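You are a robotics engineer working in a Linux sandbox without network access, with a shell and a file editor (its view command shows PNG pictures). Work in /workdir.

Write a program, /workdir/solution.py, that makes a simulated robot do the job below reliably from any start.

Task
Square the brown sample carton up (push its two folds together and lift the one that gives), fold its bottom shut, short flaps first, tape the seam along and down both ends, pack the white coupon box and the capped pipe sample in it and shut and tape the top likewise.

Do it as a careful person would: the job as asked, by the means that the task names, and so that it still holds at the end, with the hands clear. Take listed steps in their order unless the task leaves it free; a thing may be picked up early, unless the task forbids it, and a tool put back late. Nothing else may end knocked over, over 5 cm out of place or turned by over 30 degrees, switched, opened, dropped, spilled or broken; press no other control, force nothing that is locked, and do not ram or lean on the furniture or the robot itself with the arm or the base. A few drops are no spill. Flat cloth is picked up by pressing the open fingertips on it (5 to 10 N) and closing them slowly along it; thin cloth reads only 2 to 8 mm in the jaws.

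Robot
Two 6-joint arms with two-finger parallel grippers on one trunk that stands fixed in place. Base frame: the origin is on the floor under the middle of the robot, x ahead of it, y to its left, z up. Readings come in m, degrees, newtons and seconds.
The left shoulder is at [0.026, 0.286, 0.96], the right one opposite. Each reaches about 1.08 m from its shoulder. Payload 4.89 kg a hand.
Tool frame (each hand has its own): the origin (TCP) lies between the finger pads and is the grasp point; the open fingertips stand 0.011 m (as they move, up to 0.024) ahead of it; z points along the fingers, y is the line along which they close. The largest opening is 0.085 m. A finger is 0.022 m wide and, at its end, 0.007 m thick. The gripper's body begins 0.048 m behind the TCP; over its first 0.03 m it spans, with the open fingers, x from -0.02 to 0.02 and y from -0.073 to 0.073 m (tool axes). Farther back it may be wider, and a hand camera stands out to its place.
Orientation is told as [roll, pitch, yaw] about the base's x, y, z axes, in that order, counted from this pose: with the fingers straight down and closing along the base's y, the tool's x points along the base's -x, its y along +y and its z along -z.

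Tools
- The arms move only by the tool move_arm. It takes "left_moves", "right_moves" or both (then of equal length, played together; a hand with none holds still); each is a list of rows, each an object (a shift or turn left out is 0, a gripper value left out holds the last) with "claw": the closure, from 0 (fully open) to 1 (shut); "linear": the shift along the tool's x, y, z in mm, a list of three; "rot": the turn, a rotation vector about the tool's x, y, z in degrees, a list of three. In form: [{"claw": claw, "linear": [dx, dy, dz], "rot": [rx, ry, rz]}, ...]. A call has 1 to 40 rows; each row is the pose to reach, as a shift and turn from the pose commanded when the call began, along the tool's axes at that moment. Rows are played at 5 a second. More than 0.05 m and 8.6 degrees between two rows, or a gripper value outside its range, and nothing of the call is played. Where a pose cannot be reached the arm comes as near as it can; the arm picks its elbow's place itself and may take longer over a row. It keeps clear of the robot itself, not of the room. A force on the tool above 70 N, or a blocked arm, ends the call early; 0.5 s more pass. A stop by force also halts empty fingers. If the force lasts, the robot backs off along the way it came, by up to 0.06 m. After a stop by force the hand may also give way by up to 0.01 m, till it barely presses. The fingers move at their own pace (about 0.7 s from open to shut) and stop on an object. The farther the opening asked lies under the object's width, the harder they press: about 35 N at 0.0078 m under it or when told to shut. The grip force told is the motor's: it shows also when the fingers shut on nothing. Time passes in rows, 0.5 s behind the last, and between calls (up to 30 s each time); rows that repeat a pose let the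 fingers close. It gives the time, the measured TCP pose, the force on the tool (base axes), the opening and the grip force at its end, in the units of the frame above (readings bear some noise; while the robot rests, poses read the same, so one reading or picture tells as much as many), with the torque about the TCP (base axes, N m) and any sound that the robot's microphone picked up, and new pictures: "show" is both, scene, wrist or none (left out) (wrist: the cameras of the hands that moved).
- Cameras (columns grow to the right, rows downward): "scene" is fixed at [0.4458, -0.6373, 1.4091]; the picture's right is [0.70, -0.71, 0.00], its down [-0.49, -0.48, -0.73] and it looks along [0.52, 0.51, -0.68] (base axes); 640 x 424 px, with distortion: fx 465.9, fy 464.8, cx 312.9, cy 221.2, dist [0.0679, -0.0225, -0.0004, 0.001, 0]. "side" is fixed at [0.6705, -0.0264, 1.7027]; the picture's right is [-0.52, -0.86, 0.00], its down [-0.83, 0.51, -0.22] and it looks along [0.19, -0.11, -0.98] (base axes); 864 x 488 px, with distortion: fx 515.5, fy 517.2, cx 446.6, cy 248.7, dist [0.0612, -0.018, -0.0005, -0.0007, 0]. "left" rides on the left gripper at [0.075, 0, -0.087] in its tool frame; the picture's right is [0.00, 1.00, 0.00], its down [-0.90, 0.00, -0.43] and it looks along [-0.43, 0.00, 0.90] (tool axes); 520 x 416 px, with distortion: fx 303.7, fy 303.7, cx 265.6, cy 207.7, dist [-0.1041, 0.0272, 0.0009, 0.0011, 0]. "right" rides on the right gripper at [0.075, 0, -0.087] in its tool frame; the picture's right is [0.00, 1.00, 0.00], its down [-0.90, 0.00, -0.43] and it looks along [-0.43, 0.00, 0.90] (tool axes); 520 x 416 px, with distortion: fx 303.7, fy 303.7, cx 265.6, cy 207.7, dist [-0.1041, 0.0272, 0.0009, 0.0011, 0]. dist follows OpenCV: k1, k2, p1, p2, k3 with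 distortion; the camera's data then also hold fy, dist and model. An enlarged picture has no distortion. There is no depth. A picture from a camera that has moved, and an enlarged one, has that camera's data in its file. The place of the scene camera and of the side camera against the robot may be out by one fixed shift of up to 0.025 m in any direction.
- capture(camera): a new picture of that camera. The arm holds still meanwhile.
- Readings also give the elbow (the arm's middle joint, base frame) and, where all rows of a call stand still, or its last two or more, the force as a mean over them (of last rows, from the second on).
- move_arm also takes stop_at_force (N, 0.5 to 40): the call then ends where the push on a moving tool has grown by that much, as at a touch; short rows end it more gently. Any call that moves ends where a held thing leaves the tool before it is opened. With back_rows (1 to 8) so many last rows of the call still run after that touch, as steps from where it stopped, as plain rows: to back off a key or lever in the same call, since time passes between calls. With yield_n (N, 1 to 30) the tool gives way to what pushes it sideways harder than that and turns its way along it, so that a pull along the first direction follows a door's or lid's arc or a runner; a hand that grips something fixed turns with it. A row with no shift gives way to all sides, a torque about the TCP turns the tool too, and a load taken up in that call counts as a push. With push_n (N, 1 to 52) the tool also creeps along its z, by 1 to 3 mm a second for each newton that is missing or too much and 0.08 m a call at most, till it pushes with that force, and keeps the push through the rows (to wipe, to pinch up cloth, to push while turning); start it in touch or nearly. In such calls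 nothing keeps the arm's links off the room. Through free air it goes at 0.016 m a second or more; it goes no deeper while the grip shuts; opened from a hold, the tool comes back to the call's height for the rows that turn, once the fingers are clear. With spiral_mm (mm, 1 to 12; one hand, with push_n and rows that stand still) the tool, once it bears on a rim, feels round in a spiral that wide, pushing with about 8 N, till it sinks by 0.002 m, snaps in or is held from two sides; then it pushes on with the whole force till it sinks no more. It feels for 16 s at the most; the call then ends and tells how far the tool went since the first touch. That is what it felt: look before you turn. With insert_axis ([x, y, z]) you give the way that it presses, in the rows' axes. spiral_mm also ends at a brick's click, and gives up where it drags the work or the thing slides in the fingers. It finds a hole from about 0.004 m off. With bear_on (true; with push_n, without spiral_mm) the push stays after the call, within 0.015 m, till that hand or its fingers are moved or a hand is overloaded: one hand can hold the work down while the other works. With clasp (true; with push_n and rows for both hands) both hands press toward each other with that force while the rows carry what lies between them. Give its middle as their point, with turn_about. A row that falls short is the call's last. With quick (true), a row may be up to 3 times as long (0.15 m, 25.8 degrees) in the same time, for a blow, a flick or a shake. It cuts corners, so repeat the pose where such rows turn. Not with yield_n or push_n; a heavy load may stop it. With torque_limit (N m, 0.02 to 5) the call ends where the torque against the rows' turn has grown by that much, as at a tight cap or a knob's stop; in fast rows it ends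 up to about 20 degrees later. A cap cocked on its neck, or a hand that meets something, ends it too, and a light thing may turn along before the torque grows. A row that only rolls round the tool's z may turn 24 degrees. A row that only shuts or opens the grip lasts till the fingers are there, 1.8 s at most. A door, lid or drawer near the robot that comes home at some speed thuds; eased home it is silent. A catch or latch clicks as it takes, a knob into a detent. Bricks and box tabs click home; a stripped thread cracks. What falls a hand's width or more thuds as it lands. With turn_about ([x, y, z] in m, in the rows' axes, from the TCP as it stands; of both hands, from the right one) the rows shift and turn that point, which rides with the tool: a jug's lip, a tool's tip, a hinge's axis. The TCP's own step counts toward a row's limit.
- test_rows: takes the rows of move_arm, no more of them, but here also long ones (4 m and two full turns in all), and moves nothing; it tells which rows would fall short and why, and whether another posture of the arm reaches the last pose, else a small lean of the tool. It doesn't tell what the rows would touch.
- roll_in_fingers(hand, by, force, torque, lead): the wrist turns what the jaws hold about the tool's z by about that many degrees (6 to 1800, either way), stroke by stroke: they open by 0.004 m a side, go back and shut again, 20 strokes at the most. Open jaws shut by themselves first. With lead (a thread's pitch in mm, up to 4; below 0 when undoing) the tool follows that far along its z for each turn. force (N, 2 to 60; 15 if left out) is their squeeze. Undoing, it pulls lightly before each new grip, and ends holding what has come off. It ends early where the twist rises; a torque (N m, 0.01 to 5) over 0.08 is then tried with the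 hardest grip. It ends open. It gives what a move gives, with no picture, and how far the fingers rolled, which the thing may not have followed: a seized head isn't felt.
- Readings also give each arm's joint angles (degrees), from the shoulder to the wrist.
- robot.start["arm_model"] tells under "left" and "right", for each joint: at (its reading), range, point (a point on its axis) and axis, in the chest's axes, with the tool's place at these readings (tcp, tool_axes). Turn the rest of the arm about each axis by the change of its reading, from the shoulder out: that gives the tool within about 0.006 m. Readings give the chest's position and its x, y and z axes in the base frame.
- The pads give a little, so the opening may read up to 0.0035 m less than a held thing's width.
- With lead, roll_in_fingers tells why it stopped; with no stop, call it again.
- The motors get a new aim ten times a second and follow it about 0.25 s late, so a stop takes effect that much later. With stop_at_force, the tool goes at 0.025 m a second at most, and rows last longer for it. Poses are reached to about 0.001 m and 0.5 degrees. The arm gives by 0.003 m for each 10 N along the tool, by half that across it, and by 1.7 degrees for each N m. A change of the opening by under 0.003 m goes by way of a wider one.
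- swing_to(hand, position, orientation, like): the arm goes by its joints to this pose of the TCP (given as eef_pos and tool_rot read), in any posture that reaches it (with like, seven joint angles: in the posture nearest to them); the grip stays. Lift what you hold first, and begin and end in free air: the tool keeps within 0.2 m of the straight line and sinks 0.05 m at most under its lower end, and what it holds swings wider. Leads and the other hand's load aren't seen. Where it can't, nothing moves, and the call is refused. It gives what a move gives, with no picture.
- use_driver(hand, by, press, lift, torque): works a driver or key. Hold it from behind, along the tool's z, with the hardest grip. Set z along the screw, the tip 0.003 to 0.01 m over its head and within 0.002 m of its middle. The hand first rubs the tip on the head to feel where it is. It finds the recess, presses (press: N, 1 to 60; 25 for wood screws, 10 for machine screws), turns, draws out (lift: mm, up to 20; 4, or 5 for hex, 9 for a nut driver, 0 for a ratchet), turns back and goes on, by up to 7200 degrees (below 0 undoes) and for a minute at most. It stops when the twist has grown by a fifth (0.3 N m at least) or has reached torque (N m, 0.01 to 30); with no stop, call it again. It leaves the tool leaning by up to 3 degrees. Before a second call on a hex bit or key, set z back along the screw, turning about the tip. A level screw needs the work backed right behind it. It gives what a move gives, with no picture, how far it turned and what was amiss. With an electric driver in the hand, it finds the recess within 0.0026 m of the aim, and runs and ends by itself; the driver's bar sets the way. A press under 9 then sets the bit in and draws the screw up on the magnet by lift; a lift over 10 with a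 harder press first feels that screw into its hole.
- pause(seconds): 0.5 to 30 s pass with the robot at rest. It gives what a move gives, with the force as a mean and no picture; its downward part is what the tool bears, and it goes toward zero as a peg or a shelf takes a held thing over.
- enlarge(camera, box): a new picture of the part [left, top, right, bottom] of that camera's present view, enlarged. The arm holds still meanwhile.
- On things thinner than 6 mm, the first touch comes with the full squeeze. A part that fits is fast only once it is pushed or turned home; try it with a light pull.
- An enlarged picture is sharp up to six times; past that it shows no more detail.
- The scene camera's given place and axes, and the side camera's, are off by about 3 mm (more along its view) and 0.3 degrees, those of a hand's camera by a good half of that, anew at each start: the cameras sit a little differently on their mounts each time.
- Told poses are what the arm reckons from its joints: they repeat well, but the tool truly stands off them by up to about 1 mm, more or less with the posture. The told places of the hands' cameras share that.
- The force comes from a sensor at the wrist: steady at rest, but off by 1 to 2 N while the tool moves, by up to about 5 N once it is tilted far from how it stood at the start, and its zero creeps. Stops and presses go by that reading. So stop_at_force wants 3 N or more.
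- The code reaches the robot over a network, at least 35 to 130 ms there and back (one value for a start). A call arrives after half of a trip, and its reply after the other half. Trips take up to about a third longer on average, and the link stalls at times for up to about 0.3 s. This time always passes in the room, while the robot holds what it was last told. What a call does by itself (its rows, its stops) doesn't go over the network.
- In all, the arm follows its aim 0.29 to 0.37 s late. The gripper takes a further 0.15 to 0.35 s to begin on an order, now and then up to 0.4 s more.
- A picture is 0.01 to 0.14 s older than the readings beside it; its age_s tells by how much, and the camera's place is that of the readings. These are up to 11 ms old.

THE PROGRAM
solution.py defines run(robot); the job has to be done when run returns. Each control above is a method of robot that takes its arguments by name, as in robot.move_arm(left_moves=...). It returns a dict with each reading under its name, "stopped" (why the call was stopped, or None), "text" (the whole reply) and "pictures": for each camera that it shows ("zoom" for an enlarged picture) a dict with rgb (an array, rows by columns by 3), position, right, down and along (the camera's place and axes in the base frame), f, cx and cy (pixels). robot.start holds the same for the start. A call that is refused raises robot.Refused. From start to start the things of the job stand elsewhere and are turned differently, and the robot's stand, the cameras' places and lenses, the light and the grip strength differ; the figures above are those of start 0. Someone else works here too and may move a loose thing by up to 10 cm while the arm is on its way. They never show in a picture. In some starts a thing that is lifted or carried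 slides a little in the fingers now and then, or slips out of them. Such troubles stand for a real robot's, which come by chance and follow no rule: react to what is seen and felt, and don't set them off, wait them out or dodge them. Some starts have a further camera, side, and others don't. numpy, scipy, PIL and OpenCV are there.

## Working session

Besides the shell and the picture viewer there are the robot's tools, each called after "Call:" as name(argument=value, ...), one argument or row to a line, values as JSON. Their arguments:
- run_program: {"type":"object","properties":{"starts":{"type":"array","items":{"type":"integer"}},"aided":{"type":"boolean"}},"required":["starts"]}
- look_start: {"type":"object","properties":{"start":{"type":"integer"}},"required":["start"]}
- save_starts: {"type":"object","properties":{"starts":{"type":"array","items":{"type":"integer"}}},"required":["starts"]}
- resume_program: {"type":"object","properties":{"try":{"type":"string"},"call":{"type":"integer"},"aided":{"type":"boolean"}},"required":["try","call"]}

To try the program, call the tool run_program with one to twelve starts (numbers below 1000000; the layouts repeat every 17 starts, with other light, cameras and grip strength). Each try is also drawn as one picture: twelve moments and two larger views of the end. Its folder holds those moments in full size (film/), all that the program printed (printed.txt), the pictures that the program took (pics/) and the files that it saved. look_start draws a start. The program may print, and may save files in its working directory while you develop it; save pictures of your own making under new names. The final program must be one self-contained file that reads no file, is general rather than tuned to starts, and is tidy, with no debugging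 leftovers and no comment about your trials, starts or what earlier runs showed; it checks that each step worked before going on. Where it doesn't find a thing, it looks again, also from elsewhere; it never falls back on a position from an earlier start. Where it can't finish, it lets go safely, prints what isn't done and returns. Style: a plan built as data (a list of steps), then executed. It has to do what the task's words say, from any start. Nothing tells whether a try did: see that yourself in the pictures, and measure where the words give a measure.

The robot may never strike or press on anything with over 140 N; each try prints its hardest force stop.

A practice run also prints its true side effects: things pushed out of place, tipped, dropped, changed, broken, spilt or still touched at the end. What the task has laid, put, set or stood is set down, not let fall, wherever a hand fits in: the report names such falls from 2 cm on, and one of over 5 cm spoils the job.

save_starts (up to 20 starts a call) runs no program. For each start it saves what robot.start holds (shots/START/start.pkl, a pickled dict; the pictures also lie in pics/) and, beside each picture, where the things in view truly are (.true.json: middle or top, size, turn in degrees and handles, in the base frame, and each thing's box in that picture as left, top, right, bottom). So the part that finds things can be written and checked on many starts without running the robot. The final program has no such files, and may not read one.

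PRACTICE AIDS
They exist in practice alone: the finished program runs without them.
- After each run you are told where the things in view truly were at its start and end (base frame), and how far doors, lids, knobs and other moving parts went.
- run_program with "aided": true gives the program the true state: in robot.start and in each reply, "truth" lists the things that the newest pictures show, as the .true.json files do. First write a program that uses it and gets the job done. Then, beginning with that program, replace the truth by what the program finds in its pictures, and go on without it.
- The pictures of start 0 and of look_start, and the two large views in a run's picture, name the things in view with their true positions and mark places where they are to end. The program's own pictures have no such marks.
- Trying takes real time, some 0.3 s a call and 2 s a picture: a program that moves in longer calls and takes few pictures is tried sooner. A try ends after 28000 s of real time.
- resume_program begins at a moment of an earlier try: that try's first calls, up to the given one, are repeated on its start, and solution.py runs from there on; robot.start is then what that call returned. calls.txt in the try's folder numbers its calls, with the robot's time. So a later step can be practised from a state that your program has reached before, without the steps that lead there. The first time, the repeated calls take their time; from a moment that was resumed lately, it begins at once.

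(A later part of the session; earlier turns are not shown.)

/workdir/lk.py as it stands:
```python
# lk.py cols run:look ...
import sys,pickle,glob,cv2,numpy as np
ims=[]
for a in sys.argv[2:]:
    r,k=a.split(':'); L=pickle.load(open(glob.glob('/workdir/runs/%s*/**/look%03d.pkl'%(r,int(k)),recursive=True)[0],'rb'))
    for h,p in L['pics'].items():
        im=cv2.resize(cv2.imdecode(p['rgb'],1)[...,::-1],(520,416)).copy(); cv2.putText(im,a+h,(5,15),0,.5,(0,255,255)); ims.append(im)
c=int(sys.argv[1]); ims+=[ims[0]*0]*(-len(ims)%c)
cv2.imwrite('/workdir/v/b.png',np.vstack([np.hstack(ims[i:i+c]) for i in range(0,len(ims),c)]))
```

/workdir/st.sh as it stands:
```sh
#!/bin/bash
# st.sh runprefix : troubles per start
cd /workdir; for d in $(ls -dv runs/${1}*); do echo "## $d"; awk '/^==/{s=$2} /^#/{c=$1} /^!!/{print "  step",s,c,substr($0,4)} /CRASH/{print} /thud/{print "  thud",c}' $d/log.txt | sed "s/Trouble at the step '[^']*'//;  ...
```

Call:
run_program(
  starts=[10,11,12,13,14,15,16,17,18],
  aided=true,
)

```text
start 10: the program ran to its end; ended at 908 s after 408 calls; force stops 0; side effects: none; picture: runs/038_start10/film.png
truly, at the start (base frame, m): brown sample carton middle [0.746, -0.197, 0.742], turned -102.0 degrees; white coupon box middle [0.67, 0.033, 0.756], turned -72.0 degrees; brown sample carton inside top [0.703, -0.188, 0.818], turned -102.0 degrees; capped pipe sample middle [0.762, 0.198, 0.762], turned -94.0 degrees; brown sample carton back bottom flap middle [0.628, -0.325, 0.751], turned to 0.0 degrees (shut 90.0, open 0.0); brown sample carton right bottom flap middle [0.625, -0.361, 0.744], turned to -0.0 degrees (shut 90.0, open 0.0); brown sample carton back wall middle [0.715, -0.344, 0.751], turned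 to 178.0 degrees (shut 90.0, open 0.0); brown sample carton right wall middle [0.708, -0.378, 0.744], turned to 2.0 degrees (shut 90.0, open 0.0); brown sample carton front bottom flap middle [0.659, -0.179, 0.742], turned to 0.0 degrees (shut 90.0, open 0.0); brown sample carton left bottom flap middle [0.671, -0.145, 0.748], turned to 0.0 degrees (shut 90.0, open 0.0); brown sample carton right top flap middle [0.791, -0.396, 0.744], turned to -0.0 degrees (shut 90.0, open 0.0); brown sample carton back top flap middle [0.802, -0.362, 0.751], turned to 0.0 degrees (shut 90.0, open 0.0); brown sample carton left wall middle [0.754, -0.163, 0.748], turned to 2.0 degrees (shut 90.0, open 0.0)
truly, at the end (base frame, m): brown sample carton middle [0.737, 0.026, 0.792], turned 1.0 degrees; white coupon box middle [0.736, -0.082, 0.763], turned -180.0 degrees; brown sample carton inside top [0.737, -0.05, 0.748], turned 1.0 degrees; capped pipe sample middle [0.739, -0.011, 0.765], turned 98.0 degrees; brown sample carton front top flap middle [0.737, -0.012, 0.843], turned to 90.3 degrees (shut 90.0, open 0.0); brown sample carton back top flap middle [0.738, -0.089, 0.843], turned to 90.1 degrees (shut 90.0, open 0.0); brown sample carton left top flap middle [0.664, -0.051, 0.839], turned to 90.0 degrees (shut 90.0, open 0.0); brown sample carton back wall middle [0.739, -0.127, 0.792], turned to 90.2 degrees (shut 90.0, open 0.0); brown sample carton right top flap middle [0.811, -0.05, 0.839], turned to 90.0 degrees (shut 90.0, open 0.0); brown sample carton left wall middle [0.626, -0.052, 0.792], turned to 89.8 degrees (shut 90.0, open 0.0)
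truly, parts that move: brown sample carton back bottom flap turns from 90 (shut) to 0 (open) degrees: 0 at the start, 0 to 90.3 on the way, 90 at the end; brown sample carton right bottom flap turns from 90 (shut) to 0 (open) degrees: -0 at the start, -0.9 to 157.6 on the way, 89.7 at the end; brown sample carton back wall turns from 90 (shut) to 0 (open) degrees: 178 at the start, 45 to 178 on the way, 90.2 at the end; brown sample carton right wall turns from 90 (shut) to 0 (open) degrees: 2 at the start, 2 to 135 on the way, 89.8 at the end; brown sample carton front bottom flap turns from 90 (shut) to 0 (open) degrees: 0 at the start, 0 to 90.3 on the way, 90 at the end; brown sample carton left bottom flap turns from 90 (shut) to 0 (open) degrees: 0 at the start, -2.1 to 160.3 on the way, 89.7 at the end; brown sample carton right top flap turns from 90 (shut) to 0 (open) degrees: -0 at the start, -0 to 159.2 on the way, 90 at the end; brown sample carton back top flap turns from 90 (shut) to 0 (open) degrees: 0 at the start, -0.2 to 90.3 on the way, 90.1 at the end
('DONE',)

start 11: the program ran to its end; ended at 1865 s after 851 calls; force stops 0; side effects: none; picture: runs/038_start11/film.png
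truly, at the start (base frame, m): white coupon box middle [0.879, 0.112, 0.756], turned 18.0 degrees; brown sample carton inside top [0.804, -0.173, 0.818], turned -99.0 degrees; capped pipe sample middle [0.854, -0.012, 0.762], turned -84.0 degrees; brown sample carton back bottom flap middle [0.737, -0.314, 0.751], turned to 0.0 degrees (shut 90.0, open 0.0); brown sample carton right bottom flap middle [0.735, -0.349, 0.744], turned to -0.0 degrees (shut 90.0, open 0.0); brown sample carton back wall middle [0.825, -0.328, 0.751], turned to 178.0 degrees (shut 90.0, open 0.0); brown sample carton right wall middle [0.819, -0.363, 0.744], turned to 2.0 degrees (shut 90.0, open 0.0); brown sample carton front bottom flap middle [0.76, -0.166, 0.742], turned to 0.0 degrees (shut 90.0, open 0.0); brown sample carton left bottom flap middle [0.769, -0.132, 0.748], turned to 0.0 degrees (shut 90.0, open 0.0); brown sample carton back top flap middle [0.913, -0.341, 0.751], turned to 0.0 degrees (shut 90.0, open 0.0); brown sample carton right top flap middle [0.903, -0.375, 0.744], turned to -0.0 degrees (shut 90.0, open 0.0); brown sample carton left wall middle [0.853, -0.145, 0.748], turned to 2.0 degrees (shut 90.0, open 0.0); red tape gun middle [0.834, -0.586, 0.769], turned 10.0 degrees; brown sample carton front top flap middle [0.935, -0.193, 0.742], turned to 0.0 degrees (shut 90.0, open 0.0)
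truly, at the end (base frame, m): brown sample carton middle [0.738, 0.023, 0.792], turned 1.0 degrees; white coupon box middle [0.736, -0.091, 0.763], turned -178.0 degrees; brown sample carton inside top [0.74, -0.053, 0.748], turned 1.0 degrees; capped pipe sample middle [0.737, -0.008, 0.765], turned 114.0 degrees; brown sample carton back top flap middle [0.741, -0.092, 0.843], turned to 90.3 degrees (shut 90.0, open 0.0); brown sample carton front top flap middle [0.739, -0.015, 0.843], turned to 90.3 degrees (shut 90.0, open 0.0); brown sample carton left top flap middle [0.666, -0.055, 0.839], turned to 90.4 degrees (shut 90.0, open 0.0); brown sample carton back wall middle [0.742, -0.13, 0.792], turned to 90.4 degrees (shut 90.0, open 0.0); brown sample carton left wall middle [0.628, -0.056, 0.792], turned to 89.6 degrees (shut 90.0, open 0.0); brown sample carton right top flap middle [0.814, -0.052, 0.839], turned to 90.4 degrees (shut 90.0, open 0.0)
truly, parts that move: brown sample carton back bottom flap turns from 90 (shut) to 0 (open) degrees: 0 at the start, 0 to 90.4 on the way, 90.1 at the end; brown sample carton right bottom flap turns from 90 (shut) to 0 (open) degrees: -0 at the start, -0.1 to 158.9 on the way, 89.7 at the end; brown sample carton back wall turns from 90 (shut) to 0 (open) degrees: 178 at the start, 45 to 178 on the way, 90.4 at the end; brown sample carton right wall turns from 90 (shut) to 0 (open) degrees: 2 at the start, 2 to 135 on the way, 89.6 at the end; brown sample carton front bottom flap turns from 90 (shut) to 0 (open) degrees: 0 at the start, 0 to 90.5 on the way, 90.1 at the end; brown sample carton left bottom flap turns from 90 (shut) to 0 (open) degrees: 0 at the start, -1.9 to 161.5 on the way, 89.7 at the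 end; brown sample carton back top flap turns from 90 (shut) to 0 (open) degrees: 0 at the start, 0 to 90.4 on the way, 90.3 at the end; brown sample carton right top flap turns from 90 (shut) to 0 (open) degrees: -0 at the start, -0 to 157.5 on the way, 90.4 at the end
("Trouble at 'tape the bottom': no tape was heard coming off the roll",)
("Trouble at 'tape the bottom': the carton does not have the shape that it should",)
("Trouble at 'tape the bottom': no tape was heard coming off the roll",)
("Trouble at 'tape the bottom': the carton does not have the shape that it should",)
("Trouble at 'tape the bottom': no tape was heard coming off the roll",)
("Trouble at 'tape the bottom': the carton does not have the shape that it should",)
("Trouble at 'tape the bottom': no tape was heard coming off the roll",)
("Trouble at 'tape the bottom': the carton does not have the shape that it should",)
("Trouble at 'tape the top': no tape was heard coming off the roll",)
("Trouble at 'tape the top': the carton does not have the shape that it should",)
("Trouble at 'tape the top': no tape was heard coming off the roll",)
("Trouble at 'tape the top': the tape does not show all along the seam and down both ends",)
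("Trouble at 'tape the top': no tape was heard coming off the roll",)
("Trouble at 'tape the top': the tape does not show all along the seam and down both ends",)
("Trouble at 'tape the top': no tape was heard coming off the roll",)
("Trouble at 'tape the top': the tape does not show all along the seam and down both ends",)
("Trouble at 'tape the top': no tape was heard coming off the roll",)
("Trouble at 'tape the top': the tape does not show all along the seam and down both ends",)
('FAILED', 'tape the top')

start 12: the program ran to its end; ended at 610 s after 282 calls; force stops 0; side effects: none; picture: runs/038_start12/film.png
truly, at the start (base frame, m): brown sample carton middle [0.809, -0.096, 0.742], turned -108.0 degrees; white coupon box middle [0.85, 0.141, 0.756], turned -101.0 degrees; brown sample carton inside top [0.767, -0.082, 0.818], turned -108.0 degrees; capped pipe sample middle [0.734, 0.128, 0.762], turned -92.0 degrees; brown sample carton back bottom flap middle [0.679, -0.211, 0.751], turned to 0.0 degrees (shut 90.0, open 0.0); brown sample carton back wall middle [0.763, -0.238, 0.751], turned to 178.0 degrees (shut 90.0, open 0.0); brown sample carton back top flap middle [0.848, -0.266, 0.751], turned to 0.0 degrees (shut 90.0, open 0.0); red tape gun middle [0.821, -0.478, 0.769], turned -1.0 degrees; brown sample carton front bottom flap middle [0.725, -0.068, 0.742], turned to 0.0 degrees (shut 90.0, open 0.0); brown sample carton left bottom flap middle [0.739, -0.036, 0.748], turned to 0.0 degrees (shut 90.0, open 0.0); brown sample carton left wall middle [0.82, -0.062, 0.748], turned to 2.0 degrees (shut 90.0, open 0.0); brown sample carton front top flap middle [0.894, -0.123, 0.742], turned to 0.0 degrees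 (shut 90.0, open 0.0); brown sample carton left top flap middle [0.901, -0.088, 0.748], turned to 0.0 degrees (shut 90.0, open 0.0)
truly, at the end (base frame, m): brown sample carton middle [0.719, 0.045, 0.866], turned -176.0 degrees; white coupon box middle [0.856, 0.195, 0.756], turned 0.0 degrees; brown sample carton inside top [0.724, -0.032, 0.911], turned -176.0 degrees; capped pipe sample middle [0.687, 0.194, 0.762], turned -82.0 degrees; brown sample carton front bottom flap middle [0.721, 0.017, 0.943], turned to 47.6 degrees (shut 90.0, open 0.0); brown sample carton back bottom flap middle [0.723, -0.081, 0.943], turned to 47.5 degrees (shut 90.0, open 0.0); brown sample carton right bottom flap middle [0.648, -0.038, 0.914], turned to 88.4 degrees (shut 90.0, open 0.0); brown sample carton back wall middle [0.724, -0.109, 0.866], turned to 92.0 degrees (shut 90.0, open 0.0); brown sample carton left bottom flap middle [0.795, -0.026, 0.914], turned to 88.4 degrees (shut 90.0, open 0.0); brown sample carton right wall middle [0.61, -0.039, 0.866], turned to 88.0 degrees (shut 90.0, open 0.0); brown sample carton left wall middle [0.833, -0.024, 0.866], turned to 88.0 degrees (shut 90.0, open 0.0); brown sample carton front top flap middle [0.719, 0.045, 0.778], turned to 0.6 degrees (shut 90.0, open 0.0); brown sample carton back top flap middle [0.724, -0.108, 0.778], turned to 0.8 degrees (shut 90.0, open 0.0); brown sample carton right top flap middle [0.61, -0.039, 0.782], turned to -0.0 degrees (shut 90.0, open 0.0)
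truly, parts that move: brown sample carton back bottom flap turns from 90 (shut) to 0 (open) degrees: 0 at the start, 0 to 90.3 on the way, 47.5 at the end; brown sample carton back wall turns from 90 (shut) to 0 (open) degrees: 178 at the start, 45 to 178 on the way, 92 at the end; brown sample carton back top flap turns from 90 (shut) to 0 (open) degrees: 0 at the start, -0.4 to 1.9 on the way, 0.8 at the end; brown sample carton front bottom flap turns from 90 (shut) to 0 (open) degrees: 0 at the start, 0 to 90.3 on the way, 47.6 at the end; brown sample carton left bottom flap turns from 90 (shut) to 0 (open) degrees: 0 at the start, -2.5 to 159.9 on the way, 88.4 at the end; brown sample carton left wall turns from 90 (shut) to 0 (open) degrees: 2 at the start, 2 to 135 on the way, 88 at the end; brown sample carton front top flap turns from 90 (shut) to 0 (open) degrees: 0 at the start, 0 to 1.4 on the way, 0.6 at the end; brown sample carton left top flap turns from 90 (shut) to 0 (open) degrees: 0 at the start, 0 to 0 on the way, 0 at the end
("Trouble at 'tape the bottom': the tape gun has slipped in the fingers",)
("Trouble at 'tape the bottom': the carton does not have the shape that it should",)
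("Trouble at 'tape the bottom': a move ended early: stopped in row 9 (right hand): the held thing left the too
("Trouble at 'tape the bottom': the carton does not have the shape that it should",)
("Trouble at 'tape the bottom': a move ended early: stopped in row 7 (right hand): the held thing left the too
("Trouble at 'tape the bottom': the carton does not have the shape that it should",)
("Trouble at 'tape the bottom': towing the gun ended early: stopped in row 1 (right hand): the force on the to
("Trouble at 'tape the bottom': the carton does not have the shape that it should",)
("Trouble at 'tape the bottom': the gun's handle does not show in the hand",)
("Trouble at 'tape the bottom': the carton does not have the shape that it should",)
('FAILED', 'tape the bottom')

start 13: the program ran to its end; ended at 900 s after 414 calls; force stops 0; side effects: none; picture: runs/038_start13/film.png
truly, at the start (base frame, m): brown sample carton middle [0.8, -0.063, 0.742], turned -61.0 degrees; white coupon box middle [0.753, 0.143, 0.756], turned -20.0 degrees; brown sample carton inside top [0.761, -0.084, 0.818], turned -61.0 degrees; capped pipe sample middle [0.769, 0.312, 0.762], turned -158.0 degrees; brown sample carton back bottom flap middle [0.795, -0.237, 0.751], turned to 0.0 degrees (shut 90.0, open 0.0); brown sample carton front bottom flap middle [0.723, -0.106, 0.742], turned to 0.0 degrees (shut 90.0, open 0.0); brown sample carton left bottom flap middle [0.709, -0.073, 0.748], turned to 0.0 degrees (shut 90.0, open 0.0); brown sample carton back wall middle [0.873, -0.194, 0.751], turned to 178.0 degrees (shut 90.0, open 0.0); brown sample carton left wall middle [0.783, -0.032, 0.748], turned to 2.0 degrees (shut 90.0, open 0.0);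 red tape gun middle [0.883, -0.425, 0.769], turned 3.0 degrees; brown sample carton back top flap middle [0.951, -0.151, 0.751], turned to 0.0 degrees (shut 90.0, open 0.0)
truly, at the end (base frame, m): brown sample carton middle [0.736, 0.025, 0.792], turned 1.0 degrees; white coupon box middle [0.735, -0.087, 0.763], turned -179.0 degrees; brown sample carton inside top [0.737, -0.052, 0.748], turned 1.0 degrees; capped pipe sample middle [0.739, -0.011, 0.765], turned 35.0 degrees; brown sample carton back top flap middle [0.739, -0.091, 0.843], turned to 90.0 degrees (shut 90.0, open 0.0); brown sample carton front top flap middle [0.736, -0.014, 0.843], turned to 90.3 degrees (shut 90.0, open 0.0); brown sample carton left top flap middle [0.664, -0.053, 0.839], turned to 90.0 degrees (shut 90.0, open 0.0); brown sample carton back wall middle [0.74, -0.129, 0.792], turned to 91.0 degrees (shut 90.0, open 0.0); brown sample carton right top flap middle [0.811, -0.052, 0.839], turned to 90.1 degrees (shut 90.0, open 0.0); brown sample carton left wall middle [0.626, -0.054, 0.792], turned to 89.0 degrees (shut 90.0, open 0.0)
truly, parts that move: brown sample carton back bottom flap turns from 90 (shut) to 0 (open) degrees: 0 at the start, 0 to 90.3 on the way, 90 at the end; brown sample carton front bottom flap turns from 90 (shut) to 0 (open) degrees: 0 at the start, -1 to 90.3 on the way, 90 at the end; brown sample carton left bottom flap turns from 90 (shut) to 0 (open) degrees: 0 at the start, -2.9 to 159.2 on the way, 89.7 at the end; brown sample carton back wall turns from 90 (shut) to 0 (open) degrees: 178 at the start, 45 to 178 on the way, 91 at the end; brown sample carton left wall turns from 90 (shut) to 0 (open) degrees: 2 at the start, 2 to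 135 on the way, 89 at the end; brown sample carton back top flap turns from 90 (shut) to 0 (open) degrees: 0 at the start, -0.3 to 90.3 on the way, 90 at the end; brown sample carton right bottom flap turns from 90 (shut) to 0 (open) degrees: -0 at the start, -0 to 158.5 on the way, 89.7 at the end; brown sample carton left top flap turns from 90 (shut) to 0 (open) degrees: 0 at the start, 0 to 158.1 on the way, 90 at the end
('DONE',)

start 14: the program ran to its end; ended at 961 s after 446 calls; force stops 0; side effects: none; picture: runs/038_start14/film.png
truly, at the start (base frame, m): brown sample carton middle [0.815, 0.071, 0.742], turned -84.0 degrees; white coupon box middle [0.946, 0.244, 0.756], turned 60.0 degrees; brown sample carton inside top [0.771, 0.067, 0.818], turned -84.0 degrees; capped pipe sample middle [0.801, 0.246, 0.762], turned 120.0 degrees; brown sample carton back bottom flap middle [0.741, -0.087, 0.751], turned to 0.0 degrees (shut 90.0, open 0.0); brown sample carton right bottom flap middle [0.749, -0.121, 0.744], turned to -0.0 degrees (shut 90.0, open 0.0); brown sample carton front bottom flap middle [0.727, 0.063, 0.742], turned to 0.0 degrees (shut 90.0, open 0.0); brown sample carton left bottom flap middle [0.727, 0.098, 0.748], turned to 0.0 degrees (shut 90.0, open 0.0); brown sample carton back wall middle [0.83, -0.078, 0.751], turned to 178.0 degrees (shut 90.0, open 0.0); brown sample carton left wall middle [0.812, 0.106, 0.748], turned to 2.0 degrees (shut 90.0, open 0.0); red tape gun middle [0.824, -0.308, 0.769], turned 11.0 degrees; brown sample carton back top flap middle [0.918, -0.069, 0.751], turned to 0.0 degrees (shut 90.0, open 0.0)
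truly, at the end (base frame, m): brown sample carton middle [0.737, 0.143, 0.792], turned 0.0 degrees; white coupon box middle [0.737, 0.025, 0.763], turned -179.0 degrees; brown sample carton inside top [0.737, 0.066, 0.748], turned 0.0 degrees; capped pipe sample middle [0.738, 0.103, 0.765], turned -34.0 degrees; brown sample carton front top flap middle [0.737, 0.105, 0.843], turned to 90.3 degrees (shut 90.0, open 0.0); brown sample carton back top flap middle [0.738, 0.028, 0.843], turned to 90.2 degrees (shut 90.0, open 0.0); brown sample carton left top flap middle [0.664, 0.066, 0.839], turned to 90.0 degrees (shut 90.0, open 0.0); brown sample carton back wall middle [0.738, -0.011, 0.792], turned to 90.0 degrees (shut 90.0, open 0.0); brown sample carton right top flap middle [0.811, 0.067, 0.839], turned to 90.0 degrees (shut 90.0, open 0.0); brown sample carton left wall middle [0.626, 0.065, 0.792], turned to 90.0 degrees (shut 90.0, open 0.0)
truly, parts that move: brown sample carton back bottom flap turns from 90 (shut) to 0 (open) degrees: 0 at the start, 0 to 90.5 on the way, 90 at the end; brown sample carton right bottom flap turns from 90 (shut) to 0 (open) degrees: -0 at the start, -0.9 to 157.9 on the way, 89.7 at the end; brown sample carton front bottom flap turns from 90 (shut) to 0 (open) degrees: 0 at the start, 0 to 90.4 on the way, 90 at the end; brown sample carton left bottom flap turns from 90 (shut) to 0 (open) degrees: 0 at the start, -2.5 to 161.7 on the way, 89.7 at the end; brown sample carton back wall turns from 90 (shut) to 0 (open) degrees: 178 at the start, 45 to 178 on the way, 90 at the end; brown sample carton left wall turns from 90 (shut) to 0 (open) degrees: 2 at the start, 2 to 135 on the way, 90 at the end; brown sample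 carton back top flap turns from 90 (shut) to 0 (open) degrees: 0 at the start, 0 to 90.3 on the way, 90.2 at the end; brown sample carton left top flap turns from 90 (shut) to 0 (open) degrees: 0 at the start, 0 to 159.8 on the way, 90 at the end
("Trouble at 'tape the bottom': a move ended early: the pose is out of reach",)
("Trouble at 'tape the bottom': the carton does not have the shape that it should",)
('DONE',)

start 15: the program ran to its end; ended at 888 s after 415 calls; force stops 0; side effects: none; picture: runs/038_start15/film.png
truly, at the start (base frame, m): brown sample carton middle [0.767, -0.012, 0.742], turned -89.0 degrees; white coupon box middle [0.801, 0.162, 0.756], turned 93.0 degrees; brown sample carton inside top [0.723, -0.013, 0.818], turned -89.0 degrees; capped pipe sample middle [0.658, 0.127, 0.762], turned -108.0 degrees; brown sample carton back bottom flap middle [0.68, -0.163, 0.751], turned to 0.0 degrees (shut 90.0, open 0.0); brown sample carton back wall middle [0.769, -0.162, 0.751], turned to 178.0 degrees (shut 90.0, open 0.0); brown sample carton front bottom flap middle [0.678, -0.013, 0.742], turned to 0.0 degrees (shut 90.0, open 0.0); brown sample carton back top flap middle [0.858, -0.161, 0.751], turned to 0.0 degrees (shut 90.0, open 0.0); brown sample carton left bottom flap middle [0.682, 0.022, 0.748], turned to 0.0 degrees (shut 90.0, open 0.0); red tape gun middle [0.79, -0.444, 0.769], turned 6.0 degrees; brown sample carton left wall middle [0.767, 0.023, 0.748], turned to 2.0 degrees (shut 90.0, open 0.0); brown sample carton front top flap middle [0.856, -0.011, 0.742], turned to 0.0 degrees (shut 90.0, open 0.0); brown sample carton left top flap middle [0.852, 0.024, 0.748], turned to 0.0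 degrees (shut 90.0, open 0.0)
truly, at the end (base frame, m): brown sample carton middle [0.738, 0.025, 0.792], turned 0.0 degrees; white coupon box middle [0.74, -0.088, 0.763], turned 1.0 degrees; brown sample carton inside top [0.738, -0.051, 0.748], turned 0.0 degrees; capped pipe sample middle [0.742, -0.012, 0.765], turned 93.0 degrees; brown sample carton back top flap middle [0.741, -0.09, 0.843], turned to 90.1 degrees (shut 90.0, open 0.0); brown sample carton front top flap middle [0.738, -0.013, 0.843], turned to 90.3 degrees (shut 90.0, open 0.0); brown sample carton left top flap middle [0.666, -0.052, 0.839], turned to 90.0 degrees (shut 90.0, open 0.0); brown sample carton back wall middle [0.741, -0.128, 0.792], turned to 90.8 degrees (shut 90.0, open 0.0); brown sample carton right top flap middle [0.813, -0.051, 0.839], turned to 90.0 degrees (shut 90.0, open 0.0); brown sample carton left wall middle [0.627, -0.052, 0.792], turned to 89.2 degrees (shut 90.0, open 0.0)
truly, parts that move: brown sample carton back bottom flap turns from 90 (shut) to 0 (open) degrees: 0 at the start, 0 to 90.3 on the way, 90 at the end; brown sample carton back wall turns from 90 (shut) to 0 (open) degrees: 178 at the start, 45 to 178 on the way, 90.8 at the end; brown sample carton front bottom flap turns from 90 (shut) to 0 (open) degrees: 0 at the start, -0.5 to 90.3 on the way, 90 at the end; brown sample carton back top flap turns from 90 (shut) to 0 (open) degrees: 0 at the start, 0 to 90.3 on the way, 90.1 at the end; brown sample carton left bottom flap turns from 90 (shut) to 0 (open) degrees: 0 at the start, -2.5 to 158.1 on the way, 89.7 at the end; brown sample carton left wall turns from 90 (shut) to 0 (open) degrees: 2 at the start, 2 to 135 on the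 way, 89.2 at the end; brown sample carton front top flap turns from 90 (shut) to 0 (open) degrees: 0 at the start, 0 to 90.3 on the way, 90.3 at the end; brown sample carton left top flap turns from 90 (shut) to 0 (open) degrees: 0 at the start, 0 to 158.8 on the way, 90 at the end
('DONE',)

start 16: the program ran to its end; ended at 1082 s after 494 calls; force stops 0; side effects: none; picture: runs/038_start16/film.png
truly, at the start (base frame, m): brown sample carton middle [0.762, 0.065, 0.742], turned -68.0 degrees; white coupon box middle [0.812, 0.238, 0.756], turned 10.0 degrees; brown sample carton inside top [0.721, 0.049, 0.818], turned -68.0 degrees; capped pipe sample middle [0.707, 0.239, 0.762], turned -34.0 degrees; brown sample carton back bottom flap middle [0.735, -0.107, 0.751], turned to 0.0 degrees (shut 90.0, open 0.0); brown sample carton front bottom flap middle [0.68, 0.032, 0.742], turned to 0.0 degrees (shut 90.0, open 0.0); brown sample carton left bottom flap middle [0.67, 0.067, 0.748], turned to 0.0 degrees (shut 90.0, open 0.0); brown sample carton right bottom flap middle [0.752, -0.138, 0.744], turned to -0.0 degrees (shut 90.0, open 0.0); brown sample carton back wall middle [0.818, -0.074, 0.751], turned to 178.0 degrees (shut 90.0, open 0.0); brown sample carton left wall middle [0.749, 0.098, 0.748], turned to 2.0 degrees (shut 90.0, open 0.0); brown sample carton right wall middle [0.831, -0.107, 0.744], turned to 2.0 degrees (shut 90.0, open 0.0); brown sample carton left top flap middle [0.828, 0.129, 0.748], turned to 0.0 degrees (shut 90.0, open 0.0)
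truly, at the end (base frame, m): brown sample carton middle [0.737, 0.05, 0.792], turned 1.0 degrees; white coupon box middle [0.739, -0.063, 0.763], turned -178.0 degrees; brown sample carton inside top [0.738, -0.026, 0.748], turned 1.0 degrees; capped pipe sample middle [0.738, 0.016, 0.765], turned 156.0 degrees; brown sample carton front top flap middle [0.738, 0.012, 0.843], turned to 90.4 degrees (shut 90.0, open 0.0); brown sample carton back top flap middle [0.741, -0.065, 0.843], turned to 90.1 degrees (shut 90.0, open 0.0); brown sample carton left top flap middle [0.665, -0.027, 0.838], turned to 91.4 degrees (shut 90.0, open 0.0); brown sample carton back wall middle [0.741, -0.103, 0.792], turned to 90.7 degrees (shut 90.0, open 0.0); brown sample carton right top flap middle [0.813, -0.025, 0.838], turned to 91.1 degrees (shut 90.0, open 0.0); brown sample carton left wall middle [0.627, -0.028, 0.792], turned to 89.3 degrees (shut 90.0, open 0.0)
truly, parts that move: brown sample carton back bottom flap turns from 90 (shut) to 0 (open) degrees: 0 at the start, 0 to 90.3 on the way, 90 at the end; brown sample carton front bottom flap turns from 90 (shut) to 0 (open) degrees: 0 at the start, -0.4 to 90.3 on the way, 90 at the end; brown sample carton left bottom flap turns from 90 (shut) to 0 (open) degrees: 0 at the start, -2.7 to 161 on the way, 89.7 at the end; brown sample carton right bottom flap turns from 90 (shut) to 0 (open) degrees: -0 at the start, -0 to 157.8 on the way, 89.7 at the end; brown sample carton back wall turns from 90 (shut) to 0 (open) degrees: 178 at the start, 45 to 178 on the way, 90.7 at the end; brown sample carton left wall turns from 90 (shut) to 0 (open) degrees: 2 at the start, 2 to 135 on the way, 89.3 at the end; brown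 sample carton right wall turns from 90 (shut) to 0 (open) degrees: 2 at the start, 2 to 135 on the way, 89.3 at the end; brown sample carton left top flap turns from 90 (shut) to 0 (open) degrees: 0 at the start, 0 to 159.6 on the way, 91.4 at the end
("Trouble at 'fold the top's short flaps': the carton does not have the shape that it should",)
("Trouble at 'tape the top': no tape was heard coming off the roll",)
("Trouble at 'tape the top': the tape does not show all along the seam and down both ends",)
('DONE',)

start 17: the program ran to its end; ended at 913 s after 416 calls; force stops 0; side effects: none; picture: runs/038_start17/film.png
truly, at the start (base frame, m): brown sample carton middle [0.806, -0.149, 0.742], turned -80.0 degrees; white coupon box middle [0.887, 0.082, 0.756], turned -154.0 degrees; brown sample carton inside top [0.763, -0.156, 0.818], turned -80.0 degrees; capped pipe sample middle [0.86, 0.173, 0.762], turned 8.0 degrees; brown sample carton back bottom flap middle [0.744, -0.311, 0.751], turned to 0.0 degrees (shut 90.0, open 0.0); brown sample carton front bottom flap middle [0.719, -0.163, 0.742], turned to 0.0 degrees (shut 90.0, open 0.0); brown sample carton left bottom flap middle [0.717, -0.128, 0.748], turned to 0.0 degrees (shut 90.0, open 0.0); brown sample carton back wall middle [0.832, -0.296, 0.751], turned to 178.0 degrees (shut 90.0, open 0.0); brown sample carton left wall middle [0.801, -0.114, 0.748], turned to 2.0 degrees (shut 90.0, open 0.0); brown sample carton back top flap middle [0.919, -0.281, 0.751], turned to 0.0 degrees (shut 90.0, open 0.0); red tape gun middle [0.875, -0.54, 0.769], turned -5.0 degrees; brown sample carton front top flap middle [0.894, -0.134, 0.742], turned to 0.0 degrees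 (shut 90.0, open 0.0); brown sample carton left top flap middle [0.884, -0.1, 0.748], turned to 0.0 degrees (shut 90.0, open 0.0)
truly, at the end (base frame, m): brown sample carton middle [0.737, 0.027, 0.792], turned 1.0 degrees; white coupon box middle [0.741, -0.09, 0.763], turned 1.0 degrees; brown sample carton inside top [0.737, -0.049, 0.748], turned 1.0 degrees; capped pipe sample middle [0.742, -0.015, 0.765], turned -145.0 degrees; brown sample carton front top flap middle [0.737, -0.011, 0.843], turned to 90.3 degrees (shut 90.0, open 0.0); brown sample carton back top flap middle [0.739, -0.088, 0.843], turned to 90.1 degrees (shut 90.0, open 0.0); brown sample carton left top flap middle [0.664, -0.05, 0.839], turned to 90.0 degrees (shut 90.0, open 0.0); brown sample carton back wall middle [0.74, -0.126, 0.792], turned to 90.7 degrees (shut 90.0, open 0.0); brown sample carton right top flap middle [0.812, -0.049, 0.839], turned to 90.0 degrees (shut 90.0, open 0.0); brown sample carton left wall middle [0.626, -0.051, 0.792], turned to 89.3 degrees (shut 90.0, open 0.0)
truly, parts that move: brown sample carton back bottom flap turns from 90 (shut) to 0 (open) degrees: 0 at the start, 0 to 90.3 on the way, 90 at the end; brown sample carton front bottom flap turns from 90 (shut) to 0 (open) degrees: 0 at the start, -0.1 to 90.3 on the way, 90 at the end; brown sample carton left bottom flap turns from 90 (shut) to 0 (open) degrees: 0 at the start, -2.8 to 157.4 on the way, 89.7 at the end; brown sample carton back wall turns from 90 (shut) to 0 (open) degrees: 178 at the start, 45 to 178 on the way, 90.7 at the end; brown sample carton left wall turns from 90 (shut) to 0 (open) degrees: 2 at the start, 2 to 135 on the way, 89.3 at the end; brown sample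 carton back top flap turns from 90 (shut) to 0 (open) degrees: 0 at the start, 0 to 90.3 on the way, 90.1 at the end; brown sample carton front top flap turns from 90 (shut) to 0 (open) degrees: 0 at the start, 0 to 90.3 on the way, 90.3 at the end; brown sample carton left top flap turns from 90 (shut) to 0 (open) degrees: 0 at the start, 0 to 161.5 on the way, 90 at the end
('DONE',)

start 18: the program ran to its end; ended at 1328 s after 630 calls; force stops 0; side effects: none; picture: runs/038_start18/film.png
truly, at the start (base frame, m): brown sample carton middle [0.797, -0.136, 0.742], turned -76.0 degrees; white coupon box middle [0.664, 0.089, 0.756], turned -53.0 degrees; brown sample carton inside top [0.753, -0.147, 0.818], turned -76.0 degrees; capped pipe sample middle [0.792, 0.222, 0.762], turned -123.0 degrees; brown sample carton back bottom flap middle [0.748, -0.303, 0.751], turned to 0.0 degrees (shut 90.0, open 0.0); brown sample carton back wall middle [0.834, -0.281, 0.751], turned to 178.0 degrees (shut 90.0, open 0.0); brown sample carton front bottom flap middle [0.711, -0.158, 0.742], turned to 0.0 degrees (shut 90.0, open 0.0); brown sample carton left bottom flap middle [0.706, -0.123, 0.748], turned to 0.0 degrees (shut 90.0, open 0.0); red tape gun middle [0.882, -0.488, 0.769], turned 2.0 degrees; brown sample carton back top flap middle [0.92, -0.259, 0.751], turned to 0.0 degrees (shut 90.0, open 0.0); brown sample carton left wall middle [0.788, -0.102, 0.748], turned to 2.0 degrees (shut 90.0, open 0.0)
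truly, at the end (base frame, m): brown sample carton middle [0.735, 0.027, 0.792], turned 1.0 degrees; white coupon box middle [0.738, -0.088, 0.763], turned -178.0 degrees; brown sample carton inside top [0.736, -0.049, 0.748], turned 1.0 degrees; capped pipe sample middle [0.739, -0.009, 0.765], turned 68.0 degrees; brown sample carton front top flap middle [0.735, -0.011, 0.843], turned to 90.3 degrees (shut 90.0, open 0.0); brown sample carton back top flap middle [0.738, -0.088, 0.843], turned to 89.9 degrees (shut 90.0, open 0.0); brown sample carton left top flap middle [0.663, -0.051, 0.839], turned to 90.0 degrees (shut 90.0, open 0.0); brown sample carton back wall middle [0.738, -0.126, 0.792], turned to 90.5 degrees (shut 90.0, open 0.0); brown sample carton right top flap middle [0.81, -0.048, 0.839], turned to 90.0 degrees (shut 90.0, open 0.0); brown sample carton left wall middle [0.625, -0.052, 0.792], turned to 89.5 degrees (shut 90.0, open 0.0)
truly, parts that move: brown sample carton back bottom flap turns from 90 (shut) to 0 (open) degrees: 0 at the start, 0 to 90.3 on the way, 90 at the end; brown sample carton back wall turns from 90 (shut) to 0 (open) degrees: 178 at the start, 45 to 178 on the way, 90.5 at the end; brown sample carton front bottom flap turns from 90 (shut) to 0 (open) degrees: 0 at the start, -0.4 to 90.4 on the way, 90 at the end; brown sample carton left bottom flap turns from 90 (shut) to 0 (open) degrees: 0 at the start, -1.4 to 160.5 on the way, 89.7 at the end; brown sample carton back top flap turns from 90 (shut) to 0 (open) degrees: 0 at the start, 0 to 90.3 on the way, 89.9 at the end; brown sample carton left wall turns from 90 (shut) to 0 (open) degrees: 2 at the start, 2 to 135 on the way, 89.5 at the end; brown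 sample carton left top flap turns from 90 (shut) to 0 (open) degrees: 0 at the start, 0 to 157.7 on the way, 90 at the end; brown sample carton front top flap turns from 90 (shut) to 0 (open) degrees: 0 at the start, -0.2 to 90.3 on the way, 90.3 at the end
("Trouble at 'make room': the left fingers stand 0.0000 m apart, not 0.0500 m",)
("Trouble at 'make room': a sample still lies in the way",)
("Trouble at 'tape the top': the roller does not bear on the carton",)
("Trouble at 'tape the top': the tape does not show all along the seam and down both ends",)
("Trouble at 'tape the top': a move ended early: stopped in row 8 (right hand): the held thing left the tool; 
("Trouble at 'tape the top': the tape does not show all along the seam and down both ends",)
("Trouble at 'tape the top': the roller does not bear on the carton",)
("Trouble at 'tape the top': the tape does not show all along the seam and down both ends",)
("Trouble at 'tape the top': a move ended early: stopped in row 12 (right hand): the held thing left the tool;
("Trouble at 'tape the top': the tape does not show all along the seam and down both ends",)
("Trouble at 'tape the top': the tape gun does not lie ready",)
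("Trouble at 'tape the top': the tape does not show all along the seam and down both ends",)
('FAILED', 'tape the top')
```

```bash
cd /workdir; cat > rl.sh <<'E'
#!/bin/bash
# rl.sh run from to : compact log (right hand only unless L=1)
cd /workdir; awk -v a=$2 -v b=$3 '/^#/{n=substr($1,2)+0} n>=a&&n<=b' runs/$1/log.txt | sed 's/; the commanded pose is now the measured one//; s/array//; s/W=[0-9.]* //; s/[bflr][tb]=-*[0-9]* //g' | { [ -z "$L" ] && sed 's/ L\[[^R]*R\[/R[/' || cat; } | cut -c1-170
E
chmod +x rl.sh; ./st.sh 038_start11 | grep -v "shape\|show"; grep -n "^== 8" runs/038_start11/log.txt; ./rl.sh 038_start11 108 150
```

```text
## runs/038_start11
  step 8 #140 Trouble at 'tape the bottom': no tape was heard coming off the roll
  step 8 #191 Trouble at 'tape the bottom': no tape was heard coming off the roll
  step 8 #233 Trouble at 'tape the bottom': no tape was heard coming off the roll
  step 8 #283 Trouble at 'tape the bottom': no tape was heard coming off the roll
  step 18 #544 Trouble at 'tape the top': no tape was heard coming off the roll
  step 18 #595 Trouble at 'tape the top': no tape was heard coming off the roll
  step 18 #650 Trouble at 'tape the top': no tape was heard coming off the roll
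  step 18 #746 Trouble at 'tape the top': no tape was heard coming off the roll
  step 18 #815 Trouble at 'tape the top': no tape was heard coming off the roll
  step 18 #851 FAILED tape the top
111:== 8 tape the bottom @112
#108 R[733,-121,984] F[-1.1,0.9,-2.9] o59.8 C[740,19,866] y180 t90
#109 R[733,-121,1039] F[-0.1,0.9,-3.0] o59.8 C[740,19,866] y180 t90
#110 R[635,-249,1159] F[-0.1,1.3,-2.5] o84.7 C[740,19,866] y180 t90
  look19 carton [ 0.734  -0.061  -0.5543] [0.25, 0.15] 90.0 (90.0, 50.0) (0.0, 0.0) err (([-5.3, -3.2, -0.5]), 180.0, 90) 0.6s
== 8 tape the bottom @112
#113  R[635,-249,1159] F[-0.7,1.6,-2.8] o84.7 C[740,19,866] y180 t90
#114  R[699,-586,1061] F[0.7,0.8,-1.1] o84.7 C[740,19,866] y180 t90
  look21 tape gun (0, ([ 0.741 , -0.622 , 10.7586])) [0.61] err (array([-4. , -0.8,  0. ]), 10.0, 0) 2.1s
#117  R[775,-616,850] F[-1.2,3.6,-1.6] o59.8 C[740,19,866] y180 t90
  look22 tape gun (0, ([ 0.74  , -0.621 , 10.1609])) [0.47] err (array([-4.6, -0.7,  0. ]), 10.0, 0) 1.8s
#119  R[774,-615,841] F[-0.5,2.8,-1.4] o59.8 C[740,19,866] y180 t90
#120  R[774,-615,771] F[-1.2,3.4,-1.0] o59.8 C[740,19,866] y180 t90
#121  R[774,-615,771] F[-0.9,3.4,-1.7] o22.0 C[740,19,866] y180 t90
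#122  R[775,-616,1021] F[-0.6,3.4,-6.4] o22.0 C[740,19,866] y180 t90
  look23 held [-8.7  0.   5.1] -11.9 err [-0.4 15.1]
#124  R[786,-267,1199] F[-1.2,2.1,-8.1] o22.0 C[740,19,866] y180 t90
  look24 held [-8.5  0.   3.6] -10.8 err [-1.6  7. ]
#126 R[785,-267,1199] F[-1.1,2.4,-7.5] o22.0 C[740,19,866] y180 t90
#127 R[785,-267,1199] F[-1.4,1.5,-7.6] o22.0 C[740,19,866] y180 t90
#128 R[785,-268,1200] F[-1.1,1.2,-7.6] o22.0 C[740,19,866] y180 t90
#129 R[785,-268,1200] F[-1.6,1.3,-7.6] o22.0 C[740,19,866] y180 t90
#130 R[883,-67,1179] F[-1.7,1.6,-7.4] o22.0 C[740,19,866] y179 t90
  look25 held [-8.3  0.   4.6] -11.5 err [-1.8  9.3]
#132 R[878,-68,1082] F[-1.0,2.1,-7.3] o22.0 C[740,19,866] y179 t90
#133 R[862,-68,1083] F[3.7,2.1,-7.1] o22.0 C[740,19,866] y179 t90
#134 R[861,-68,1082] F[4.0,2.8,-6.8] o22.0 C[740,19,866] y179 t90
#135 R[859,-68,1082] F[3.9,2.9,-7.7] o22.0 C[740,19,866] y179 t90
#136 R[858,-68,1083] F[4.2,2.9,-7.7] o22.0 C[740,19,866] y179 t90
#137 R[857,-68,1083] F[4.6,3.1,-8.1] o22.0 C[740,19,866] y179 t90
#138 R[856,-68,1095] F[4.6,1.8,-8.2] o22.4 C[740,19,866] y179 t90
#139 R[856,-68,1109] F[4.2,1.7,-8.9] o22.4 C[740,19,866] y179 t90
#140 R[855,-68,1122] F[4.9,1.0,-8.7] o22.4 C[740,19,866] y179 t90
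!! Trouble at 'tape the bottom': no tape was heard coming off the roll
#141 R[852,-67,1200] F[-1.3,1.5,-7.9] o22.0 C[740,19,866] y179 t90
#142 R[852,-68,1201] F[-1.1,2.0,-7.8] o22.0 C[740,15,866] y179 t90
#143 R[854,-68,1198] F[-1.1,2.0,-9.0] o22.0 | stopped in row 4 (left hand): the held thing left the tool C[742,15,866] y179 t90
#144 R[853,-68,1200] F[-0.9,2.0,-7.7] o22.0 C[741,15,866] y179 t90
#145 R[853,-68,1200] F[-1.4,1.4,-7.6] o22.0 C[741,15,866] y179 t90
#146  R[852,-68,1200] F[-1.8,1.6,-7.5] o22.0 C[741,15,866] y179 t90
#147  R[765,-615,861] F[-1.5,4.6,-5.8] o22.0 C[741,15,866] y179 t90
#148  R[766,-615,768] F[-1.2,4.5,-4.2] o22.0 | stopped in row 26 (right hand): touch C[741,15,866] y179 t90
#149  R[766,-614,768] F[-1.8,3.9,-2.6] o60.9 C[741,15,866] y179 t90
#150  R[766,-614,1040] F[-1.1,4.4,-2.5] o60.9 C[741,15,866] y179 t90
```

```bash
cd /workdir && for r in "172 191" "222 233" "272 283" "308 330"; do ./rl.sh 038_start11 $r | cut -c1-130; echo; done
```

```text
#172 R[783,-269,1198] F[-1.3,2.1,-7.9] o22.0 C[741,16,866] y179 t90
#173 R[884,-70,1179] F[-1.6,2.7,-7.9] o22.0 C[741,16,866] y179 t90
  look32 held [-7.4  0.   1.1] -7.9 err [-2.   7.6]
#175 R[879,-69,1081] F[-1.4,1.9,-8.0] o22.0 C[741,16,866] y179 t90
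#176 R[863,-70,1082] F[2.3,2.2,-7.6] o22.0 C[741,16,866] y179 t90
#177 R[860,-69,1082] F[3.2,2.9,-7.6] o22.0 | heard: rip C[741,16,866] y179 t90
#178 R[859,-69,1082] F[4.0,2.7,-7.7] o22.0 C[741,16,866] y179 t90
#179 R[858,-70,1095] F[3.8,1.9,-8.5] o22.0 | heard: rip C[741,16,866] y179 t90
#180 R[857,-70,1095] F[4.3,1.8,-8.5] o22.4 C[741,16,866] y179 t90
#181 R[857,-70,1108] F[3.9,2.0,-8.5] o22.4 C[741,16,866] y179 t90
#182 R[856,-69,1121] F[4.2,2.3,-8.6] o22.4 C[741,16,866] y179 t90
#183 R[852,-69,1138] F[-0.9,1.9,-7.2] o22.0 C[741,16,866] y179 t90
  look33 held [-7.7  0.   2.6] -8.2 err [-1.5 12.5]
#185 R[842,-71,1139] F[-0.9,2.2,-5.5] o22.0 C[741,16,866] y179 t90
#186 R[842,-71,1139] F[-1.6,2.3,-2.2] o22.0 C[741,16,866] y179 t90
#187 R[825,-71,1139] F[0.3,2.8,0.1] o22.0 C[741,16,866] y179 t90
#188 R[809,-70,1139] F[-0.4,2.1,-1.1] o22.0 C[741,16,866] y179 t90
#189 R[792,-70,1139] F[-0.5,2.1,-0.7] o22.0 C[741,16,866] y179 t90
#190 R[775,-70,1139] F[-0.7,2.1,-0.7] o22.0 C[741,16,866] y179 t90
#191 R[758,-69,1139] F[-0.1,1.6,-1.0] o22.0 | heard: snap C[741,16,866] y179 t90
!! Trouble at 'tape the bottom': no tape was heard coming off the roll

#222 R[783,-275,1199] F[-1.2,2.3,-8.1] o22.0 C[742,14,866] y178 t90
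#223 R[782,-275,1200] F[-1.2,1.9,-8.2] o22.0 C[742,14,866] y178 t90
#224 R[884,-77,1178] F[-1.5,1.9,-7.4] o22.0 C[742,14,866] y178 t90
  look40 held [-8.4  0.   4.2] -10.9 err [-2.1 10. ]
#226 R[879,-78,1081] F[-1.2,1.8,-7.4] o22.0 C[742,14,866] y178 t90
#227 R[863,-78,1082] F[2.5,2.3,-7.4] o22.0 C[742,14,866] y178 t90
#228 R[861,-78,1082] F[4.0,2.1,-7.2] o22.0 C[742,14,866] y178 t90
#229 R[860,-78,1082] F[4.2,2.3,-7.3] o22.0 C[742,14,866] y178 t90
#230 R[859,-78,1095] F[3.8,1.6,-8.4] o22.0 C[742,14,866] y178 t90
#231 R[858,-78,1095] F[4.7,2.3,-8.4] o22.0 C[742,14,866] y178 t90
#232 R[857,-78,1108] F[4.2,2.1,-8.6] o22.4 C[742,14,866] y178 t90
#233 R[857,-78,1120] F[4.8,1.9,-8.5] o22.4 C[742,14,866] y178 t90
!! Trouble at 'tape the bottom': no tape was heard coming off the roll

#272 R[860,-81,1096] F[4.1,2.4,-8.3] o22.0 C[743,11,866] y177 t90
#273 R[860,-81,1109] F[3.7,1.5,-8.3] o22.0 C[743,11,866] y177 t90
#274 R[859,-80,1122] F[3.8,1.7,-8.8] o22.0 C[743,11,866] y177 t90
#275 R[853,-80,1140] F[-0.8,2.3,-7.4] o22.0 C[743,11,866] y177 t90
  look48 held [-8.8  0.   6.7] -13.2 err [-2.  14.6]
#277 R[844,-82,1140] F[-1.7,2.5,-5.3] o22.0 C[743,11,866] y177 t90
#278 R[844,-82,1140] F[-2.0,2.3,-1.9] o22.0 C[743,11,866] y177 t90
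#279 R[827,-82,1140] F[-0.1,1.8,-0.8] o22.0 C[743,11,866] y177 t90
#280 R[810,-81,1140] F[-0.2,1.7,0.2] o22.0 C[743,11,866] y177 t90
#281 R[793,-80,1140] F[0.0,1.6,-0.2] o22.0 C[743,11,866] y177 t90
#282 R[777,-80,1140] F[0.1,1.5,-0.9] o22.0 C[743,11,866] y177 t90
#283 R[760,-79,1140] F[-0.6,2.3,0.0] o22.0 | heard: snap C[743,11,866] y177 t90
!! Trouble at 'tape the bottom': no tape was heard coming off the roll

#308  R[773,-617,772] F[-0.3,3.4,-1.6] o22.0 C[744,8,866] y177 t90
#309  R[772,-616,1021] F[-1.0,3.5,-6.2] o22.0 C[744,8,866] y177 t90
  look53 held [-5.5  0.   5.4] -12.6 err [-0.9 12.3]
#311  R[782,-279,1196] F[-1.2,1.7,-7.5] o22.0 C[744,8,866] y177 t90
  look54 held [-5.5  0.   4.5] -11.6 err [-1.5  5.1]
#313 R[782,-279,1196] F[-1.5,1.7,-7.4] o22.0 C[744,8,866] y177 t90
#314 R[782,-279,1196] F[-2.0,2.0,-8.0] o22.0 C[744,9,866] y177 t90
#315 R[781,-279,1197] F[-1.4,2.4,-8.1] o22.0 C[744,9,866] y177 t90
#316 R[884,-81,1177] F[-1.4,1.8,-7.9] o22.0 C[744,9,866] y177 t90
  look55 held [-5.3  0.   4.5] -12.1 err [-2.   7.6]
#318 R[879,-82,1079] F[-1.1,1.6,-7.2] o22.0 C[744,9,866] y177 t90
#319 R[863,-81,1081] F[2.8,1.8,-7.9] o22.0 C[744,9,866] y177 t90
#320 R[862,-81,1081] F[3.0,1.8,-8.0] o22.0 | heard: rip C[744,9,866] y177 t90
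#321 R[860,-81,1081] F[4.7,1.8,-7.4] o22.0 C[744,9,866] y177 t90
#322 R[859,-81,1093] F[4.0,1.4,-8.2] o22.0 | heard: rip C[744,9,866] y177 t90
#323 R[858,-81,1093] F[5.2,2.3,-8.0] o22.0 C[744,9,866] y177 t90
#324 R[858,-81,1106] F[3.9,1.4,-9.1] o22.4 C[744,9,866] y177 t90
#325 R[857,-81,1106] F[5.0,1.7,-8.3] o22.4 C[744,9,866] y177 t90
#326 R[856,-81,1120] F[4.2,1.8,-8.3] o22.4 C[744,9,866] y177 t90
#327 R[853,-80,1137] F[-1.0,2.2,-5.6] o22.0 C[744,9,866] y177 t90
  look56 held [-5.8  0.   3.7] -11.0 err [-1.4  5.4]
#329 R[843,-80,1137] F[-0.9,1.6,-4.1] o22.0 | heard: rip C[744,9,866] y177 t90
#330 R[843,-80,1137] F[-0.8,1.8,-2.0] o22.0 C[744,9,866] y177 t90
```

```bash
cd /workdir && python3 lk.py 3 038_start11:25 038_start11:23 038_start10:25; grep held runs/038_start10/log.txt | head -5; grep -h "gripper_force\|#121" runs/038_start11/calls.txt | head -3; head -5 runs/038_start11/calls.txt
```

```text
#95  L[733,-8,958] F[2.8,2.7,2.2] o59.6 R[731,-88,958] F[-0.5,-2.7,-0.4] o60.0 | stopped in row 8 (right hand): the held thing left the tool; the commanded pose is now the measured one W=89.4 bb=62 bt=1 fb=68 ft=1 lb=88 rb=88 C[734,34,866] y179 t90
  look21 held [1.6 0.  0.6] 1.0 err [ 0.7 -3.6]
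  look22 held [1.2 0.  1.4] 0.8 err [ 0.1 -0.7]
  look23 held [0.8 0.  1. ] 0.7 err [ 0.2 -2. ]
  look24 held [1.  0.  1.2] 0.8 err [-0.2 -1.8]
1 1.6 s move_arm
2 3.7 s move_arm
3 3.9 s capture
4 4.7 s capture
5 7.7 s move_arm
```

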